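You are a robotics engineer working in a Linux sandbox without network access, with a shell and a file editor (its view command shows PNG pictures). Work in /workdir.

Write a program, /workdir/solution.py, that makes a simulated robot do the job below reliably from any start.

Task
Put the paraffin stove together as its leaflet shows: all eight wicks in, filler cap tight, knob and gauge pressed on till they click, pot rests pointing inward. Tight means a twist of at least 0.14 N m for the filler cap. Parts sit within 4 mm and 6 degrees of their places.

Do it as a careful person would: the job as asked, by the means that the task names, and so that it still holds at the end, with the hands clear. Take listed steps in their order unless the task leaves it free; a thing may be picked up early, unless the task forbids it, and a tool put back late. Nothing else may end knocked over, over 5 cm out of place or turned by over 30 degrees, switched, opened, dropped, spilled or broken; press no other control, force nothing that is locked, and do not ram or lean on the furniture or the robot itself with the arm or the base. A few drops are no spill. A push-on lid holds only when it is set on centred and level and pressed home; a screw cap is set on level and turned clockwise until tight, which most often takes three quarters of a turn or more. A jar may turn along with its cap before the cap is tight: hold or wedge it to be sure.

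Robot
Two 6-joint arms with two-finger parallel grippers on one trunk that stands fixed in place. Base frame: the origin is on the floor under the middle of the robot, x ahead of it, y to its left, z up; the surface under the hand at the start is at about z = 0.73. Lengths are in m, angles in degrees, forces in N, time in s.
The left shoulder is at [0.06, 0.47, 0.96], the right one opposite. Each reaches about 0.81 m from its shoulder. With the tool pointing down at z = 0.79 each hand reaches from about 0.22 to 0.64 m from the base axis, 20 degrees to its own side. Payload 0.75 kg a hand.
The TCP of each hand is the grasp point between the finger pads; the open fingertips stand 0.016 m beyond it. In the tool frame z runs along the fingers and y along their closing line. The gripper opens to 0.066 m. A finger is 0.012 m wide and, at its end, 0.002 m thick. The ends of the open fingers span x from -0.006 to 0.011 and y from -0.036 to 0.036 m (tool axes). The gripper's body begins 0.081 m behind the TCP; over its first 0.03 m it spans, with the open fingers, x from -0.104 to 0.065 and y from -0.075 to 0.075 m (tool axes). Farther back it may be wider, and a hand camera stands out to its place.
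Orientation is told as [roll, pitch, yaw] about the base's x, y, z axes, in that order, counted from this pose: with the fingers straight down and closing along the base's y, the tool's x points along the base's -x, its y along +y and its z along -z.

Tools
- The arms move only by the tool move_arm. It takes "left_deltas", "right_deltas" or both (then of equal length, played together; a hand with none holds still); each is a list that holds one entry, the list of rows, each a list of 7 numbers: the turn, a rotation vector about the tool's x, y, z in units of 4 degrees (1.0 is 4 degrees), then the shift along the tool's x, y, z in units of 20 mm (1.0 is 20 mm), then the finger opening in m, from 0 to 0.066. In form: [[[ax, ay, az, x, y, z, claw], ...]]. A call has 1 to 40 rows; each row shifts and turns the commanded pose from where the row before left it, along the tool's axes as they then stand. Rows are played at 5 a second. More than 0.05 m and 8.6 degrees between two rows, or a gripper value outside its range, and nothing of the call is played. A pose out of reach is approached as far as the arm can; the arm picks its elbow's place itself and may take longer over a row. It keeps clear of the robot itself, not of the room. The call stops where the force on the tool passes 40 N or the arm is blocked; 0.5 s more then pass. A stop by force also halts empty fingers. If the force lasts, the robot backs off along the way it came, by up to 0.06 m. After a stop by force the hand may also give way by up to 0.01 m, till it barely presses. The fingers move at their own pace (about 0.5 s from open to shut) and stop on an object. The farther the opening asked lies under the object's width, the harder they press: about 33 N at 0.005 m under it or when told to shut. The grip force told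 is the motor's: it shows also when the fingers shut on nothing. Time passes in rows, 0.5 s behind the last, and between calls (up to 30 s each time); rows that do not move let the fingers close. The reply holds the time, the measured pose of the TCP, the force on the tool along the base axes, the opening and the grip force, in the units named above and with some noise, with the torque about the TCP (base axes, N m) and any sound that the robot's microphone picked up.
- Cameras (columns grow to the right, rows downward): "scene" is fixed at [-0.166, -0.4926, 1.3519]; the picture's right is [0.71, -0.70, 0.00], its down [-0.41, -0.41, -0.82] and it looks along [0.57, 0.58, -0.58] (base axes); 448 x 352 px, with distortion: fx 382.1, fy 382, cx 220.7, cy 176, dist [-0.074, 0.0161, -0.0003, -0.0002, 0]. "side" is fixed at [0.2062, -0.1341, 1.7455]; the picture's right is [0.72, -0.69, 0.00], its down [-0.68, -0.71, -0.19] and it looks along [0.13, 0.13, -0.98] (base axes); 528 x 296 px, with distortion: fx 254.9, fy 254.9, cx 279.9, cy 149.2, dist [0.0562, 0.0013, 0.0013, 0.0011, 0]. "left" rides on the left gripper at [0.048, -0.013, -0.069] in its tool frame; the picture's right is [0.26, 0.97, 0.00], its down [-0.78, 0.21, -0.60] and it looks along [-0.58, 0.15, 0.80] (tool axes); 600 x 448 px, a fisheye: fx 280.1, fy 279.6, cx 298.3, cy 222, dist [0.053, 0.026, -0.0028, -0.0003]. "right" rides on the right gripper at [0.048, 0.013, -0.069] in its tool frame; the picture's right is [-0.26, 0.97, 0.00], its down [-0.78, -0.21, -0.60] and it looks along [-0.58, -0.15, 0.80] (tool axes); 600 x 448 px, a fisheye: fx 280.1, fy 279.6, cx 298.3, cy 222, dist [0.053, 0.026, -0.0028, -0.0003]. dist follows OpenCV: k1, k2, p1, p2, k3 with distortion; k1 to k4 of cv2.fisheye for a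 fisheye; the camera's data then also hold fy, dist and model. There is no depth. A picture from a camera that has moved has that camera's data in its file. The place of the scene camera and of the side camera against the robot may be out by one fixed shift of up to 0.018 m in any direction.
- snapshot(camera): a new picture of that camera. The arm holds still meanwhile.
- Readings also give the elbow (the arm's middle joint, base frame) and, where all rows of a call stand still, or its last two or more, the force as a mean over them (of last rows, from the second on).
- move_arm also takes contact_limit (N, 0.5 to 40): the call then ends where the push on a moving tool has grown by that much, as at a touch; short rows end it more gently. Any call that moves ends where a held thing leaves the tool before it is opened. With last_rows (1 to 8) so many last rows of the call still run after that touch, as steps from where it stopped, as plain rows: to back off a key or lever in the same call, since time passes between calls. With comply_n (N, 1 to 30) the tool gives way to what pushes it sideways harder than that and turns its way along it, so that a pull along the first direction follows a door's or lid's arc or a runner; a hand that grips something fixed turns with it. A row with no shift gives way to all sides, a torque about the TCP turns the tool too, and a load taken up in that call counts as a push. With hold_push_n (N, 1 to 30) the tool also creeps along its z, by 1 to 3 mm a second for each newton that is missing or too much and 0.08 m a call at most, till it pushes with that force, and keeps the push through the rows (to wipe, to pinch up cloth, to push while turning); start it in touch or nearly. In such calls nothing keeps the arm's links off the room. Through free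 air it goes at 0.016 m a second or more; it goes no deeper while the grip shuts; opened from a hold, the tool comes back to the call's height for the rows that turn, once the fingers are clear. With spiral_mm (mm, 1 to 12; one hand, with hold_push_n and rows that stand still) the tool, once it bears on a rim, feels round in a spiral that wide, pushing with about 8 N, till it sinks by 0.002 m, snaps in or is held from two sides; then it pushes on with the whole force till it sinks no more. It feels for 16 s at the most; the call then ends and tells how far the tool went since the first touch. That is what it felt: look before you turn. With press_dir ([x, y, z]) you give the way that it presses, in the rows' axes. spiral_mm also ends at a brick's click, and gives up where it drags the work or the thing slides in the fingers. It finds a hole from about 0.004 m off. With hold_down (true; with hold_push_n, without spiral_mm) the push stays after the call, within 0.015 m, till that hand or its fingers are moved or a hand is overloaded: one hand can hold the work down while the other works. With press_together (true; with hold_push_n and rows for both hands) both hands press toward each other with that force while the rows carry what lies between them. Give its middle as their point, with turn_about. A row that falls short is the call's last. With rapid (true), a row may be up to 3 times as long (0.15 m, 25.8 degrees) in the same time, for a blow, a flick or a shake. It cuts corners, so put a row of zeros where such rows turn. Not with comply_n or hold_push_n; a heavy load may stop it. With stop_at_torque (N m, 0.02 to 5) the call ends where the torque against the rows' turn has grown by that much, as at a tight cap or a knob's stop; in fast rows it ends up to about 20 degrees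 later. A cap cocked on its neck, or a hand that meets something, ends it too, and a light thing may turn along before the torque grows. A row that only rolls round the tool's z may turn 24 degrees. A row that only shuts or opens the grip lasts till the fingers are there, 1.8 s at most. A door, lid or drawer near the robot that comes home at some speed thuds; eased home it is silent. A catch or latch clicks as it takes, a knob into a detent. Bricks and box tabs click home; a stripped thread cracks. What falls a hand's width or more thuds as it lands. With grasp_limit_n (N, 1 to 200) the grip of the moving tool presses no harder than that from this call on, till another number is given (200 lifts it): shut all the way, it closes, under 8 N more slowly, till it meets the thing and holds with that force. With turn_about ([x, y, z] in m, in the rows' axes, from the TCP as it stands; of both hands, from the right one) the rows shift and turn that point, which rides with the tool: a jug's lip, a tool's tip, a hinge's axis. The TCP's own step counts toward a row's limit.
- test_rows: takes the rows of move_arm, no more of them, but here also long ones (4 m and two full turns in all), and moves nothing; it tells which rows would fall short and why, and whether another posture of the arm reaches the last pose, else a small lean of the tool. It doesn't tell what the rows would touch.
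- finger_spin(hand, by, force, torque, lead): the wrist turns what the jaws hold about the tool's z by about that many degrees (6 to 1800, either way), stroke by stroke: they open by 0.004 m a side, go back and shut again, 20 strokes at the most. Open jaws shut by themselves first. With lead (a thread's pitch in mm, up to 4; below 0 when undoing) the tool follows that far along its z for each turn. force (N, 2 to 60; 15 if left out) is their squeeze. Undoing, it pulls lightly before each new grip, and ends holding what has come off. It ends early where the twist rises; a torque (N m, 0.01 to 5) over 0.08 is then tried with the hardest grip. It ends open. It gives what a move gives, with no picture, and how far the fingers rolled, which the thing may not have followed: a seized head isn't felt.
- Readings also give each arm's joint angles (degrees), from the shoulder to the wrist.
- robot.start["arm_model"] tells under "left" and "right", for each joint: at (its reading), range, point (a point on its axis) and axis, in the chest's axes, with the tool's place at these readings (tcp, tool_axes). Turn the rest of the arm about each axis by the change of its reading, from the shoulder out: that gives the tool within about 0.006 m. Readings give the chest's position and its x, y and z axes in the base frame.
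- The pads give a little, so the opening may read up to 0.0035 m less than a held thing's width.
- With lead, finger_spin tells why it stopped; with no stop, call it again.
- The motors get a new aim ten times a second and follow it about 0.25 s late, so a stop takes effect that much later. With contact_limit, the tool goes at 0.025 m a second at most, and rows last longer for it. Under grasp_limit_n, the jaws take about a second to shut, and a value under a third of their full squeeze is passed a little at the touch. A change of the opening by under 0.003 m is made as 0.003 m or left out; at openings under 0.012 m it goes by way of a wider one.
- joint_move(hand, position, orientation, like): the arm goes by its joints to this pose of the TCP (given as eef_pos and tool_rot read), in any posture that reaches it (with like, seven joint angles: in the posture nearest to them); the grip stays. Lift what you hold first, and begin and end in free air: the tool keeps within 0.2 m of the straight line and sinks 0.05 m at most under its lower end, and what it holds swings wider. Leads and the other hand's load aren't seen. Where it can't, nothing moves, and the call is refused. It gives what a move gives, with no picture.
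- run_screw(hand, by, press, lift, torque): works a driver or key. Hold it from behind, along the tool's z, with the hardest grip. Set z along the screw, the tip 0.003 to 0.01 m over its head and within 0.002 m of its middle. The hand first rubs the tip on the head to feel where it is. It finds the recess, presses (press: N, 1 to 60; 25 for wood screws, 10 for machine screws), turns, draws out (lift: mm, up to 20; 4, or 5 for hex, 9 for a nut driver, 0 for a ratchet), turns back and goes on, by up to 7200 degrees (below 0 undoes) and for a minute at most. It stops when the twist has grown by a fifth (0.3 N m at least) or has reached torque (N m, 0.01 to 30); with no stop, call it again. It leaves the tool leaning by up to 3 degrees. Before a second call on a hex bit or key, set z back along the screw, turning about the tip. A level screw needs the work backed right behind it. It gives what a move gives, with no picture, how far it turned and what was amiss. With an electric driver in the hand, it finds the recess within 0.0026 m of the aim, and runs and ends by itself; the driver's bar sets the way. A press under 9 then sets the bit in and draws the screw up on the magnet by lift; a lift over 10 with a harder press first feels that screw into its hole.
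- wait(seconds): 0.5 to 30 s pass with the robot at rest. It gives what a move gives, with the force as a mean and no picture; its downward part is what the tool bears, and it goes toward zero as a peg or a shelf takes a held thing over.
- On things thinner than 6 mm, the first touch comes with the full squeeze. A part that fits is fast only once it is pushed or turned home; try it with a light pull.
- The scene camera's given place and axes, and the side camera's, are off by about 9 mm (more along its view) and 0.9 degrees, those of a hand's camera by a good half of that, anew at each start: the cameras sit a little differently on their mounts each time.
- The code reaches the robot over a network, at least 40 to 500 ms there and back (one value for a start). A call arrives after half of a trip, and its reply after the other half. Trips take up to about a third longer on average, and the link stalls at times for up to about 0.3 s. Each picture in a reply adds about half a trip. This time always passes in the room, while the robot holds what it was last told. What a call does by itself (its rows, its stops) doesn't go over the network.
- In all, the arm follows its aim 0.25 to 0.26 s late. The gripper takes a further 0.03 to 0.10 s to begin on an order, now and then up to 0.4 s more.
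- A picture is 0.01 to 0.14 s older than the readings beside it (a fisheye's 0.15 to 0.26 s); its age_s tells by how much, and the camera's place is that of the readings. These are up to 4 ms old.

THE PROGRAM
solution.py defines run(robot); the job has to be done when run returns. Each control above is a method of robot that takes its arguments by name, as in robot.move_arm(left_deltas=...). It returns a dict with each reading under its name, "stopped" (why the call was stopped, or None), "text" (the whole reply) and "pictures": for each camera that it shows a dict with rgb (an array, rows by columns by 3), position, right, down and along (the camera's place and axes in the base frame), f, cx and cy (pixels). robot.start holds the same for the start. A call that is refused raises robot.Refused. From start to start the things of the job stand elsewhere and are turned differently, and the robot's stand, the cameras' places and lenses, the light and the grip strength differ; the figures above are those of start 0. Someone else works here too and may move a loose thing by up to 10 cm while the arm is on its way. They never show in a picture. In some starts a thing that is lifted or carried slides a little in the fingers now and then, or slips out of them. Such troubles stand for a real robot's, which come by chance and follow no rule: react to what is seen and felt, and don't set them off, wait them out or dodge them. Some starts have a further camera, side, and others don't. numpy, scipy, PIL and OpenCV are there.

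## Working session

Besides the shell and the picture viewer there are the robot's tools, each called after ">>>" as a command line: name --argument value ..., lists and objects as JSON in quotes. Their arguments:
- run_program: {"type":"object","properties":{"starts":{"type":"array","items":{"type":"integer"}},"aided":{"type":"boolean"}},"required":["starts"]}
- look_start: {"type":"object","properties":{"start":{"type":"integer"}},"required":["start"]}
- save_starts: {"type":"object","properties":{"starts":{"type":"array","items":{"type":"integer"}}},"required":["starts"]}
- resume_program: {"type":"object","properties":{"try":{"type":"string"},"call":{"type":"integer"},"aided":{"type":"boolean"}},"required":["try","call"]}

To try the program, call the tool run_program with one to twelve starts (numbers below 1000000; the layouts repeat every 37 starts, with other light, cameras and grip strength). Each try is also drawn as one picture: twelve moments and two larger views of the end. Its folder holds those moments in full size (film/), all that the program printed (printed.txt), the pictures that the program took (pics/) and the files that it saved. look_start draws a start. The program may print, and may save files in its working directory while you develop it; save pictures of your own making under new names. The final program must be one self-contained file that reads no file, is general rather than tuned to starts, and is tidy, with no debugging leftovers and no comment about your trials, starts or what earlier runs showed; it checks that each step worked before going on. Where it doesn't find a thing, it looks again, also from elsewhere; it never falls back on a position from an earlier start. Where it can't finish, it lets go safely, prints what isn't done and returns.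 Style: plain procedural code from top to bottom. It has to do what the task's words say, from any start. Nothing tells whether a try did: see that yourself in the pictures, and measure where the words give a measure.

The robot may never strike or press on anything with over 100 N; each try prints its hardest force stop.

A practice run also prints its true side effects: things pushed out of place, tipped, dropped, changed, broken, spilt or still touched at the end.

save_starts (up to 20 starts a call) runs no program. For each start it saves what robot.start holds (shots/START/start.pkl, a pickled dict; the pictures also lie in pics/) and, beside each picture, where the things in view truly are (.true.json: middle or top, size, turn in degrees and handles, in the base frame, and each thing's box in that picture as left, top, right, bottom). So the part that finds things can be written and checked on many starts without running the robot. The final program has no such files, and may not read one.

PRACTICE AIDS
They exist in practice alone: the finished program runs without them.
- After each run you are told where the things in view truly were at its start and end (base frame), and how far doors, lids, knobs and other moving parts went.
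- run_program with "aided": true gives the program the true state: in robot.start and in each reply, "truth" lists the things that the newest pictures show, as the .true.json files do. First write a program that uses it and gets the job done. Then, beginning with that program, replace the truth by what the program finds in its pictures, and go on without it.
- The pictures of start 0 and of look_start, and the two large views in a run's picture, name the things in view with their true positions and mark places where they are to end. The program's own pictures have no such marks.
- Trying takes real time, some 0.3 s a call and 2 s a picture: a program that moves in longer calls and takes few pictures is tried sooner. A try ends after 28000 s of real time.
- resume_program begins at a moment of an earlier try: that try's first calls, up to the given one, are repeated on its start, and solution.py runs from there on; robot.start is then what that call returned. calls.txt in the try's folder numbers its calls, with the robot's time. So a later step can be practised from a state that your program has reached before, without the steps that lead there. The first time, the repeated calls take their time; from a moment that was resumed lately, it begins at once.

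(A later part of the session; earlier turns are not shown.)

```bash
cd /workdir; wc -l src/*.py; cat dev/main.py; cat src/10_base.py src/50_motion.py
```

```text
   246 src/10_base.py
   241 src/20_camera.py
   139 src/30_calib.py
   189 src/40_parts.py
   127 src/45_survey.py
   232 src/50_motion.py
    91 src/60_plan.py
   421 src/70_carry.py
   150 src/80_tank.py
   290 src/90_job.py
  2126 total
def main(robot): _run(robot)
"""Puts the paraffin stove together with two arms, guided by the hand cameras."""
from types import SimpleNamespace as Record

import cv2
import numpy as np
from scipy import ndimage
from scipy.linalg import block_diag
from scipy.optimize import least_squares, nnls
from scipy.sparse.csgraph import dijkstra
from scipy.spatial.transform import Rotation

# Lengths are in m and angles in degrees. A pose is a 4 x 4 matrix.
TABLE = 0.73
HANDS = ("left", "right")
OTHER = {"left": "right", "right": "left"}
SIDE = {"left": -1, "right": 1}
SHOULDER = {"left": np.array([0.06, 0.47, 0.96]), "right": np.array([0.06, -0.47, 0.96])}
DOWN = np.diag([-1.0, 1.0, -1.0])
FLANGE = np.array([[0.0, 0, 1], [0, 1, 0], [-1, 0, 0]])
JOINT_LOW = np.array([-170, -95, 14, -165, 12, -168])
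JOINT_HIGH = np.array([170, 68, 170, 165, 121, 168])
STIFFNESS = np.array([4.5, 4.5, 7.0, 1.3, 2.6, 0.25])  # N m for each degree
OPEN = 0.066

arms = {}
world = Record(parts=[], racks={}, holes=[], seats=[], tank=None, back=1.0, clicks=0, wanted=None)


class Trouble(Exception):
    """A step did not work out; its caller may try again."""


# ---------------------------------------------------------------- geometry

def turn(axis, angle):
    c, s = np.cos(np.radians(angle)), np.sin(np.radians(angle))
    if axis == "x":
        return np.array([[1, 0, 0], [0, c, -s], [0, s, c]])
    if axis == "y":
        return np.array([[c, 0, s], [0, 1, 0], [-s, 0, c]])
    return np.array([[c, -s, 0], [s, c, 0], [0, 0, 1]])


def pose(rotation=np.eye(3), place=(0, 0, 0)):
    result = np.eye(4)
    result[:3, :3], result[:3, 3] = rotation, place
    return result


def inverse(frame):
    return pose(frame[:3, :3].T, -frame[:3, :3].T @ frame[:3, 3])


def apply(frame, points):
    return np.asarray(points) @ frame[:3, :3].T + frame[:3, 3]


def shifted(frame, x=0.0, y=0.0, z=0.0):
    return pose(place=(x, y, z)) @ frame


def from_vector(vector):
    """The pose for a rotation vector in degrees followed by a shift."""
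    return pose(Rotation.from_rotvec(vector[:3], degrees=True).as_matrix(), vector[3:])


def pivoted(frame, axes, point):
    """A pose turned, in its own frame, about one of its points."""
    return frame @ pose(axes, point - axes @ np.asarray(point, float))


def to_vector(frame):
    return np.r_[Rotation.from_matrix(frame[:3, :3]).as_rotvec(degrees=True), frame[:3, 3]]


def length(vector):
    return np.linalg.norm(vector, axis=-1)


def unit(vector):
    return vector / (length(vector)[..., None] + 1e-12)


def heading(vector):
    return np.degrees(np.arctan2(vector[1], vector[0]))


def wrap(angle, period=360):
    return (angle + period / 2) % period - period / 2


def leaning(bearing, lean, roll=0.0):
    """Tool axes with the fingers tipped from straight down toward a bearing."""
    return turn("z", bearing) @ turn("y", -lean) @ DOWN @ turn("z", roll)


# ---------------------------------------------------------------- the arms

def linkage(hand, joints):
    """The tool's pose, and a point and the axis of each joint."""
    side, shoulder = SIDE[hand], SHOULDER[hand]
    upper = turn("z", side * joints[0]) @ turn("y", joints[1])
    elbow = shoulder + upper @ [0.06, 0, 0.3]
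    lower = upper @ turn("y", joints[2] - 90)
    wrist = elbow + 0.3 * lower[:, 0]
    bent = lower @ turn("x", side * joints[3]) @ turn("y", joints[4])
    tool = pose(bent @ turn("x", side * joints[5]) @ FLANGE, wrist + 0.2 * bent[:, 0])
    axes = [[0, 0, side], upper[:, 1], upper[:, 1], side * lower[:, 0], bent[:, 1], side * bent[:, 0]]
    return tool, np.array([shoulder, shoulder, elbow, wrist, wrist, wrist]), np.array(axes)


def solve_joints(hand, tool):
    """The elbow-up joint angles for a tool pose, or None where the arm is too short."""
    side = SIDE[hand]
    wrist = tool[:3, 3] - 0.2 * tool[:3, 2] - SHOULDER[hand]
    upper, lower, span = np.hypot(0.06, 0.3), 0.3, length(wrist)
    if not 0.05 < span < upper + lower:
        return None
    rise = np.arcsin(wrist[2] / span)
    up = np.degrees(rise + np.arccos((upper ** 2 + span ** 2 - lower ** 2) / (2 * upper * span)))
    fore = np.degrees(rise - np.arccos((lower ** 2 + span ** 2 - upper ** 2) / (2 * lower * span)))
    lift = 90 - up - np.degrees(np.arctan(0.2))
    rest = (turn("z", heading(wrist)) @ turn("y", -fore)).T @ tool[:3, :3] @ FLANGE.T
    swing, bend, roll = np.degrees([np.arctan2(rest[1, 0], -rest[2, 0]), np.arccos(np.clip(rest[0, 0], -1, 1)),
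                                    np.arctan2(rest[0, 1], rest[0, 2])])
    return np.array([side * heading(wrist), lift, 90 - lift - fore, side * swing, bend, side * roll])


def true_tool(hand, joints):
    """Where the tool really is at these readings of the joints."""
    arm = arms[hand]
    return shifted(linkage(hand, joints + arm.offset)[0], *arm.shift)


def tool_now(hand):
    return true_tool(hand, arms[hand].joints)


def joints_for(hand, tool):
    """The readings at which the tool really is at this pose, or None where it is out of reach."""
    arm = arms[hand]
    joints = solve_joints(hand, shifted(tool, *-arm.shift))
    if joints is None:
        return None
    joints = joints - arm.offset
    return joints if np.all((JOINT_LOW < joints) & (joints < JOINT_HIGH)) else None


def take_readings(reply):
    world.clicks += "heard: snap" in reply.get("text", "")
    for hand, arm in arms.items():
        axes = Rotation.from_euler("xyz", reply[hand + "_tool_rot"], degrees=True).as_matrix() @ DOWN
        arm.joints = solve_joints(hand, pose(axes, reply[hand + "_eef_pos"]))
        arm.width = reply[hand + "_grip_width"]
        arm.force = np.array(reply[hand + "_wrist_force"])


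def set_up_arms(robot):
    world.robot = robot
    for hand in HANDS:
        side = SIDE[hand]
        axes = np.array([[-0.256 * side, 0.9667, 0], [-0.776, -0.2056 * side, -0.5963], [-0.5764, -0.1526 * side, 0.8027]])
        mount = pose(Rotation.from_matrix(axes.T).as_matrix(), [0.048, 0.013 * side, -0.069])
        arms[hand] = Record(offset=np.zeros(6), shift=np.zeros(3), mount=mount, grey=np.full(3, 150.0), grip=OPEN, load=None,
                            lag=np.array([[-0.13, -2.55, -0.35, -0.2, -0.1, -0.3], [0.1, -0.5, 0.0, 0.15, 0.05, -0.2]]))
    take_readings(robot.start)
    for hand in HANDS:
        anchor(hand)


def anchor(hand):
    """Makes the commanded pose known exactly, by an absolute move to where the tool is."""
    arm = arms[hand]
    arm.aim, tool = arm.joints, linkage(hand, arm.joints)[0]
    angles = Rotation.from_matrix(tool[:3, :3] @ DOWN).as_euler("xyz", degrees=True)
    try:
        take_readings(world.robot.joint_move(hand=hand, position=tool[:3, 3].tolist(), orientation=angles.tolist(),
                                             like=np.insert(arm.joints, 2, 0).tolist()))
    except world.robot.Refused as refusal:
        LOG("   anchor refused", refusal)  #dev
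        pass
    LOG("   anchor", arm.joints - arm.aim)  #dev


def send(hand, aims, grip=None, **options):
    """Plays a list of commanded joint angles, one row each, and returns the last reply."""
    arm = arms[hand]
    arm.grip = arm.grip if grip is None else float(np.clip(grip, 0, OPEN))
    frames = [linkage(hand, joints)[0] for joints in [arm.aim, *aims]]
    rows = [(to_vector(inverse(a) @ b) / [4, 4, 4, 0.02, 0.02, 0.02]).tolist() + [arm.grip]
            for a, b in zip(frames, frames[1:])]
    arm.aim = aims[-1]
    for first in range(0, len(rows), 40):
        reply = world.robot.move_arm(**{hand + "_deltas": [rows[first:first + 40]]}, **options)
        take_readings(reply)
        if reply["stopped"]:
            anchor(hand)
            break
    return reply


def in_rows(hand, start, corners, step=0.035, angle=7.0):
    """Cuts a path of joint angles into steps that fit into a row."""
    aims = []
    for end in corners:
        frames = [linkage(hand, start + (end - start) * share)[0] for share in np.linspace(0, 1, 6)]
        moves = np.array([to_vector(inverse(a) @ b) for a, b in zip(frames, frames[1:])])
        count = int(np.ceil(5 * max(length(moves[:, :3]).max() / angle, length(moves[:, 3:]).max() / step, 0.1)))
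        aims += [start + (end - start) * k / count for k in range(1, count + 1)]
        start = end
    return aims


def joint_lags(hand, joints):
    """How far each joint stays behind its command when it turns backward and forward."""
    reach = length(linkage(hand, joints)[1][3, :2] - SHOULDER[hand][:2])
    return arms[hand].lag + np.outer([-5.0, -2.5], [0, reach - 0.48, 0, 0, 0, 0])


def follow(hand, corners, step=0.035, grip=None, free=True, **options):
    """Moves through these joint angles, leading each joint by its friction; free moves refine that lead."""
    arm = arms[hand]
    path = in_rows(hand, arm.joints, corners, step)
    aims, way = [], np.zeros(6)
    for before, joints in zip([arm.joints] + path, path):
        change = joints - before
        way = np.where(np.abs(change) * len(path) > [0.02, 0.06, 0.05, 0.1, 0.1, 0.3], np.sign(change), way)
        back, forth = joint_lags(hand, joints)
        aims.append(joints + (forth + back) / 2 + way * (forth - back) / 2)
    aims += [aims[-1] + [0, 0, 0, 0, 0, 1.6]] * free + [aims[-1]] * 3
    reply = send(hand, in_rows(hand, arm.aim, aims, min(2 * step, 0.048), 8.4), grip, **options)
    if free and reply["stopped"]:
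        raise Trouble("the %s arm was stopped: %s" % (hand, reply["stopped"]))
    if free:
        arm.lag += np.clip(0.45 * (path[-1] - arm.joints), -0.3, 0.3) * [way < 0, way > 0]
    return reply


def creep(hand, change):
    """Turns the joints a little further, so gently that they do not overshoot."""
    return send(hand, [arms[hand].aim + change * share for share in (0.25, 0.6, 0.9, 1, 1)])


def set_grip(hand, opening, **options):
    return send(hand, [arms[hand].aim] * 3, opening, **options)



# ---------------------------------------------------------------- keeping clear
# A solid is an upright block with rounded corners, or a ring; a hand and its load are sets of spheres.

FINGER_SECTIONS = np.array([[-81, -26, 26, 8, 30], [-48, -24, 28, 6, 26], [-25, -16, 17, 4, 20], [0, -7, 11.7, 1.5, 9],
                            [15.8, -1.6, 8.9, 0, 2.7]])
FINGER_POINTS = np.array([[x, out, z] for z in (15.8, 12, 8, 4, 0, -5, -10, -15, -20, -26, -33, -40, -48, -57, -66)
                          for section in [[np.interp(z, FINGER_SECTIONS[:, 0], column) for column in FINGER_SECTIONS.T[1:]]]
                          for x in np.linspace(*section[:2], 4) for out in section[2:]])
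BODY = np.array(grid([-17, 17], np.linspace(-68, 68, 9), [-88, -104], [9]).tolist() + [[0, y, -96, 16] for y in range(-60, 61, 24)]
                + [[-45, 0, -112, 32], [-76, -8, -112, 30], [-76, 8, -112, 30], [44, 0, -100, 22]]
                + [[0, 0, z, 42] for z in (-140, -170, -200)]) / 1000


def solid(frame, low, high, radius=0.0, half=(0, 0), middle=(0, 0, 0), wall=1.0):
    x, y, z = apply(frame, middle)
    return [x, y, np.radians(heading(frame[:, 0])), *half, radius, wall, z + low, z + high]


def tank_solids(tank):
    return ([solid(tank, 0, DECK, 0.045, (0.057, 0.057)), solid(tank, 0, PLATE, 0.0646),
             solid(tank, 0, RIM, 0.0646, wall=0.004), solid(tank, 0, 0.1, 0.0405), solid(tank, -0.02, 0, 0.0115, middle=NECK)]
            + [solid(tank, -0.04, 0, 0, (0.0085, 0.0085), socket) for socket in SOCKETS]
            + [solid(tank, -0.02, 0, 0.004, middle=spindle) for spindle in (KNOB_SPINDLE, GAUGE_SPINDLE)])


def rack_solids():
    """The bases of the two racks, and the pot rests' sleeves on theirs."""
    if not world.racks:
        return []
    wicks, rests = world.racks["wick"], world.racks["pot rest"]
    return [solid(wicks, 0, 0.026, 0, (0.036, 0.072)), solid(rests, 0, 0.016, 0, (0.05, 0.082), (0.027, 0, 0)),
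            solid(rests, 0, 0.044, 0, (0.009, 0.072))]


def lying(frame):
    return frame[2, 2] < 0.95


def part_solids(kind, frame):
    if kind == "pot rest" and lying(frame):
        return [solid(frame, -0.005, 0.005, 0.005, middle=point) for point in SPINE]
    if kind == "pot rest":
        return ([solid(frame, -0.023, 0.023, 0, (0.0055, 0.0045), (0, 0, z)) for z in (0.023, 0.069, 0.115)]
                + [solid(frame, -0.006, 0.006, 0, (0.0275, 0.005), (0.0225, 0, 0.143))])
    shape = SHAPES[kind]
    if kind == "flame spreader":
        return [solid(frame, 0, shape.height, shape.radius), solid(frame, 0, 0.026, 0.0065)]
    return [solid(frame, 0, shape.height, shape.radius, wall=0.0025 if shape.hollow else 1.0)]


def solids(*left_out, tank=None):
    """All that is known to stand on the table, but for these parts."""
    rows = [solid(pose(place=(world.back + 0.5, 0, TABLE)), 0, 0.3, 0, (0.5, 2))] + rack_solids()
    rows += tank_solids(world.tank if tank is None else tank)
    for part in world.parts:
        if not part.held and not any(part is other for other in left_out):
            rows += part_solids(part.kind, part.pose)
    return np.array(rows)


def gaps(spheres, rows):
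    """How far each sphere is from each solid."""
    x, y, yaw, half_x, half_y, radius, wall, low, high = np.asarray(rows).T
    local = (spheres[..., :1] - x + 1j * (spheres[..., 1:2] - y)) * np.exp(-1j * yaw)
    across, along = np.abs(local.real) - half_x, np.abs(local.imag) - half_y
    flat = np.hypot(np.maximum(across, 0), np.maximum(along, 0)) + np.minimum(np.maximum(across, along), 0) - radius
    flat, up = np.maximum(flat, -flat - wall), np.maximum(low - spheres[..., 2:3], spheres[..., 2:3] - high)
    return np.hypot(np.maximum(flat, 0), np.maximum(up, 0)) + np.minimum(np.maximum(flat, up), 0) - spheres[..., 3:]


def with_radius(points, radius=0.0):
    return np.c_[points, np.full(len(points), radius)]


def corners_of(kind):
    """Points on a part's skin, in its own frame."""
    if kind == "pot rest":
        return np.concatenate([grid([-0.005, 0.005], [-0.005, 0.005], np.linspace(0, 0.148, 12)),
                               grid(np.linspace(0.01, 0.05, 4), [-0.005, 0.005], [0.138, 0.148])])
    shape = SHAPES[kind]
    return np.concatenate([arc([0, 0, z], shape.radius, "any", int(6 + 400 * shape.radius))[:, :3]
                           for z in np.linspace(0, shape.height, 2 + int(shape.height / 0.025))])


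def arm_spheres(hand, joints, opening, loaded):
    arm = arms[hand]
    tool, points, _ = linkage(hand, joints + arm.offset)
    tool = shifted(tool, *arm.shift)
    fingers = np.concatenate([on_finger(FINGER_POINTS, opening, side) for side in (-1, 1)])
    spheres = np.concatenate([with_radius(fingers), BODY, [[0.05, 0.013 * SIDE[hand], -0.078, 0.024]]])
    spheres[:, :3] = apply(tool, spheres[:, :3])
    load = apply(tool @ arm.held, corners_of(arm.load.kind)) if loaded and arm.load else np.zeros((0, 3))
    return np.concatenate([spheres, with_radius(np.linspace(spheres[-2, :3], points[2], 7), 0.042), with_radius(load)])


def arm_solids(hand, spare):
    """An arm and its load as they stand, with some room to spare."""
    arm, tool = arms[hand], tool_now(hand)
    spheres = np.concatenate([arm_spheres(hand, arm.joints, arm.width, False), with_radius([backed(tool, 0.04)[:3, 3]], 0.03)])
    rows = [solid(pose(place=place), -radius, radius, radius) for *place, radius in spheres if radius > 0.015]
    rows += part_solids(arm.load.kind, tool @ arm.held) if arm.load else []
    return np.array(rows) + np.multiply([0, 0, 0, 0, 0, 1, 0, -1, 1], spare)


def clearance(hand, joints, opening, rows, loaded=False):
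    """The least gap between an arm, with or without its load, and the solids or the table; the bulky parts need more."""
    spheres = arm_spheres(hand, joints, opening, loaded)
    lowest = spheres[:, 2] - spheres[:, 3]
    gap = np.minimum(gaps(spheres, rows[rows[:, 8] > lowest.min() - 0.04]).min(axis=1, initial=0.04), lowest - TABLE)
    return (gap - (spheres[:, 3] > 0) * np.clip(gap * 2 / 3, 0, 0.008)).min()


# ---------------------------------------------------------------- moving

def between(start, end, share):
    change = Rotation.from_matrix(start[:3, :3].T @ end[:3, :3]).as_rotvec()
    return pose(start[:3, :3] @ Rotation.from_rotvec(change * share).as_matrix(), start[:3, 3] + share * (end[:3, 3] - start[:3, 3]))


def backed(tool, distance):
    return tool @ pose(place=(0, 0, -distance))


def straight_path(hand, corners):
    """Joint angles along straight lines from where the tool is through these poses."""
    path, start = [], tool_now(hand)
    for end in corners:
        count = 1 + int(length(end[:3, 3] - start[:3, 3]) / 0.02)
        path += [joints_for(hand, between(start, end, k / count)) for k in range(1, count + 1)]
        start = end
    if any(joints is None for joints in path):
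        raise Trouble("the %s arm does not reach along its way" % hand)
    return path


def slide(hand, *corners, step=0.012, **options):
    return follow(hand, straight_path(hand, corners), step, **options)


def waypoints(hand, joints):
    """Joint angles with the tool turned as it is at these, but higher or to the side."""
    tool = true_tool(hand, joints)
    asides = [[0, 0]] + [distance * turn("z", bearing)[:2, 0] for distance in (0.05, 0.12, 0.2) for bearing in range(0, 360, 45)]
    tools = [shifted(tool, *aside, rise) for aside in asides for rise in (0, 0.04, 0.09, 0.15, 0.22)][1:]
    found = [joints_for(hand, tool) for tool in tools if tool[2, 3] < 1.16 and 0.19 < tool[0, 3] and abs(tool[1, 3]) < 0.5]
    return [other for other in found if other is not None and other[2] > min(joints[2], 30) - 2 and abs(other[5] - joints[5]) < 90]


def route(hand, goal, opening):
    """The shortest way to these joint angles, by way of others, that keeps clear of everything."""
    nodes = [arms[hand].joints, goal]
    rows = np.concatenate([solids(), arm_solids(OTHER[hand], 0.025)])
    at_ends = np.minimum([clearance(hand, joints, opening, rows, True) for joints in nodes], 0.01) - 0.002
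    ends = np.array([true_tool(hand, joints)[:3, 3] for joints in nodes])

    def lack_at(joints):
        wanted = min(0.025, *(at_ends + 0.2 * length(true_tool(hand, joints)[:3, 3] - ends)))
        return max(wanted - clearance(hand, joints, opening, rows, True), 0)

    def toll(start, end):
        lack = 0
        for joints in in_rows(hand, start, [end], 0.015):
            lack = max(lack, lack_at(joints))
            if lack > 0.012:
                return np.inf
        return 40 * lack

    if toll(*nodes) == 0:
        return [goal]
    nodes = np.array(nodes + [joints for end in nodes for joints in waypoints(hand, end) if lack_at(joints) == 0])
    places = np.array([np.r_[true_tool(hand, joints)[:3, 3] * [1, 1, 0.6], joints / 1000] for joints in nodes])
    costs, tried = length(places[:, None] - places) + 0.03, set()
    for _ in range(2000):
        totals, onward = dijkstra(costs, indices=1, return_predecessors=True)
        if totals[0] == np.inf:
            break
        path = [0]
        while path[-1] != 1:
            path.append(onward[path[-1]])
        untried = [(a, b) for a, b in zip(path, path[1:]) if (a, b) not in tried]
        if not untried:
            LOG("   route", len(path) - 1, "legs", len(tried), "tried", "cost %.2f" % totals[0])  #dev
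            return list(np.repeat(nodes[path[1:]], 2, axis=0))[:-1]
        for a, b in untried:
            tried.add((a, b))
            costs[a, b] = costs[b, a] = costs[a, b] + toll(nodes[a], nodes[b])
    raise Trouble("there is no clear way for the %s arm" % hand)


def home(hand):
    return pose(DOWN, [0.24, -SIDE[hand] * 0.40, 1.08])


def go_home(hand):
    if length(tool_now(hand)[:3, 3] - home(hand)[:3, 3]) > 0.05:
        follow(hand, route(hand, joints_for(hand, home(hand)), arms[hand].width))


def travel(hand, tool, grip=None, last=0.0):
    """Takes the other arm, if it is empty, out of the way and moves the tool to a pose; the last stretch is straight down."""
    if not arms[OTHER[hand]].load:
        go_home(OTHER[hand])
    goal, above = joints_for(hand, tool), joints_for(hand, shifted(tool, z=last))
    if goal is None:
        raise Trouble("the %s arm does not reach its goal" % hand)
    opening = max(arms[hand].width, grip or 0)
    follow(hand, route(hand, goal if above is None else above, opening) + [goal], 0.02 if arms[hand].load else 0.035, grip)


def settle(hand, tool, points, tolerance, tries=6):
    """Moves straight to a pose until these points of the tool's frame are right, seen from above."""
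    for attempt in range(tries):
        misses = apply(tool_now(hand), points) - apply(tool, points)
        LOG("   settle", attempt, misses[0] * 1000)  #dev
        if length(misses * [1, 1, 0.5]).max() < tolerance * (1 + 0.15 * attempt):
            return
        slide(hand, tool, step=0.008)


def joint_moves(hand, point):
    """How far a point of the tool shifts and how the tool turns, in a column for one degree of each joint."""
    tool, points, axes = linkage(hand, arms[hand].joints + arms[hand].offset)
    return np.c_[np.radians(np.cross(axes, apply(tool, point) - points)), axes].T


def press(hand, force):
    """Leans on what the fingers touch, straight down with about this force."""
    arm = arms[hand]
    torques = np.degrees((arm.force - [0, 0, force]) @ joint_moves(hand, PINCH)[:3])
    return send(hand, in_rows(hand, arm.aim, [arm.aim + torques / STIFFNESS] * 4, 0.005))
```

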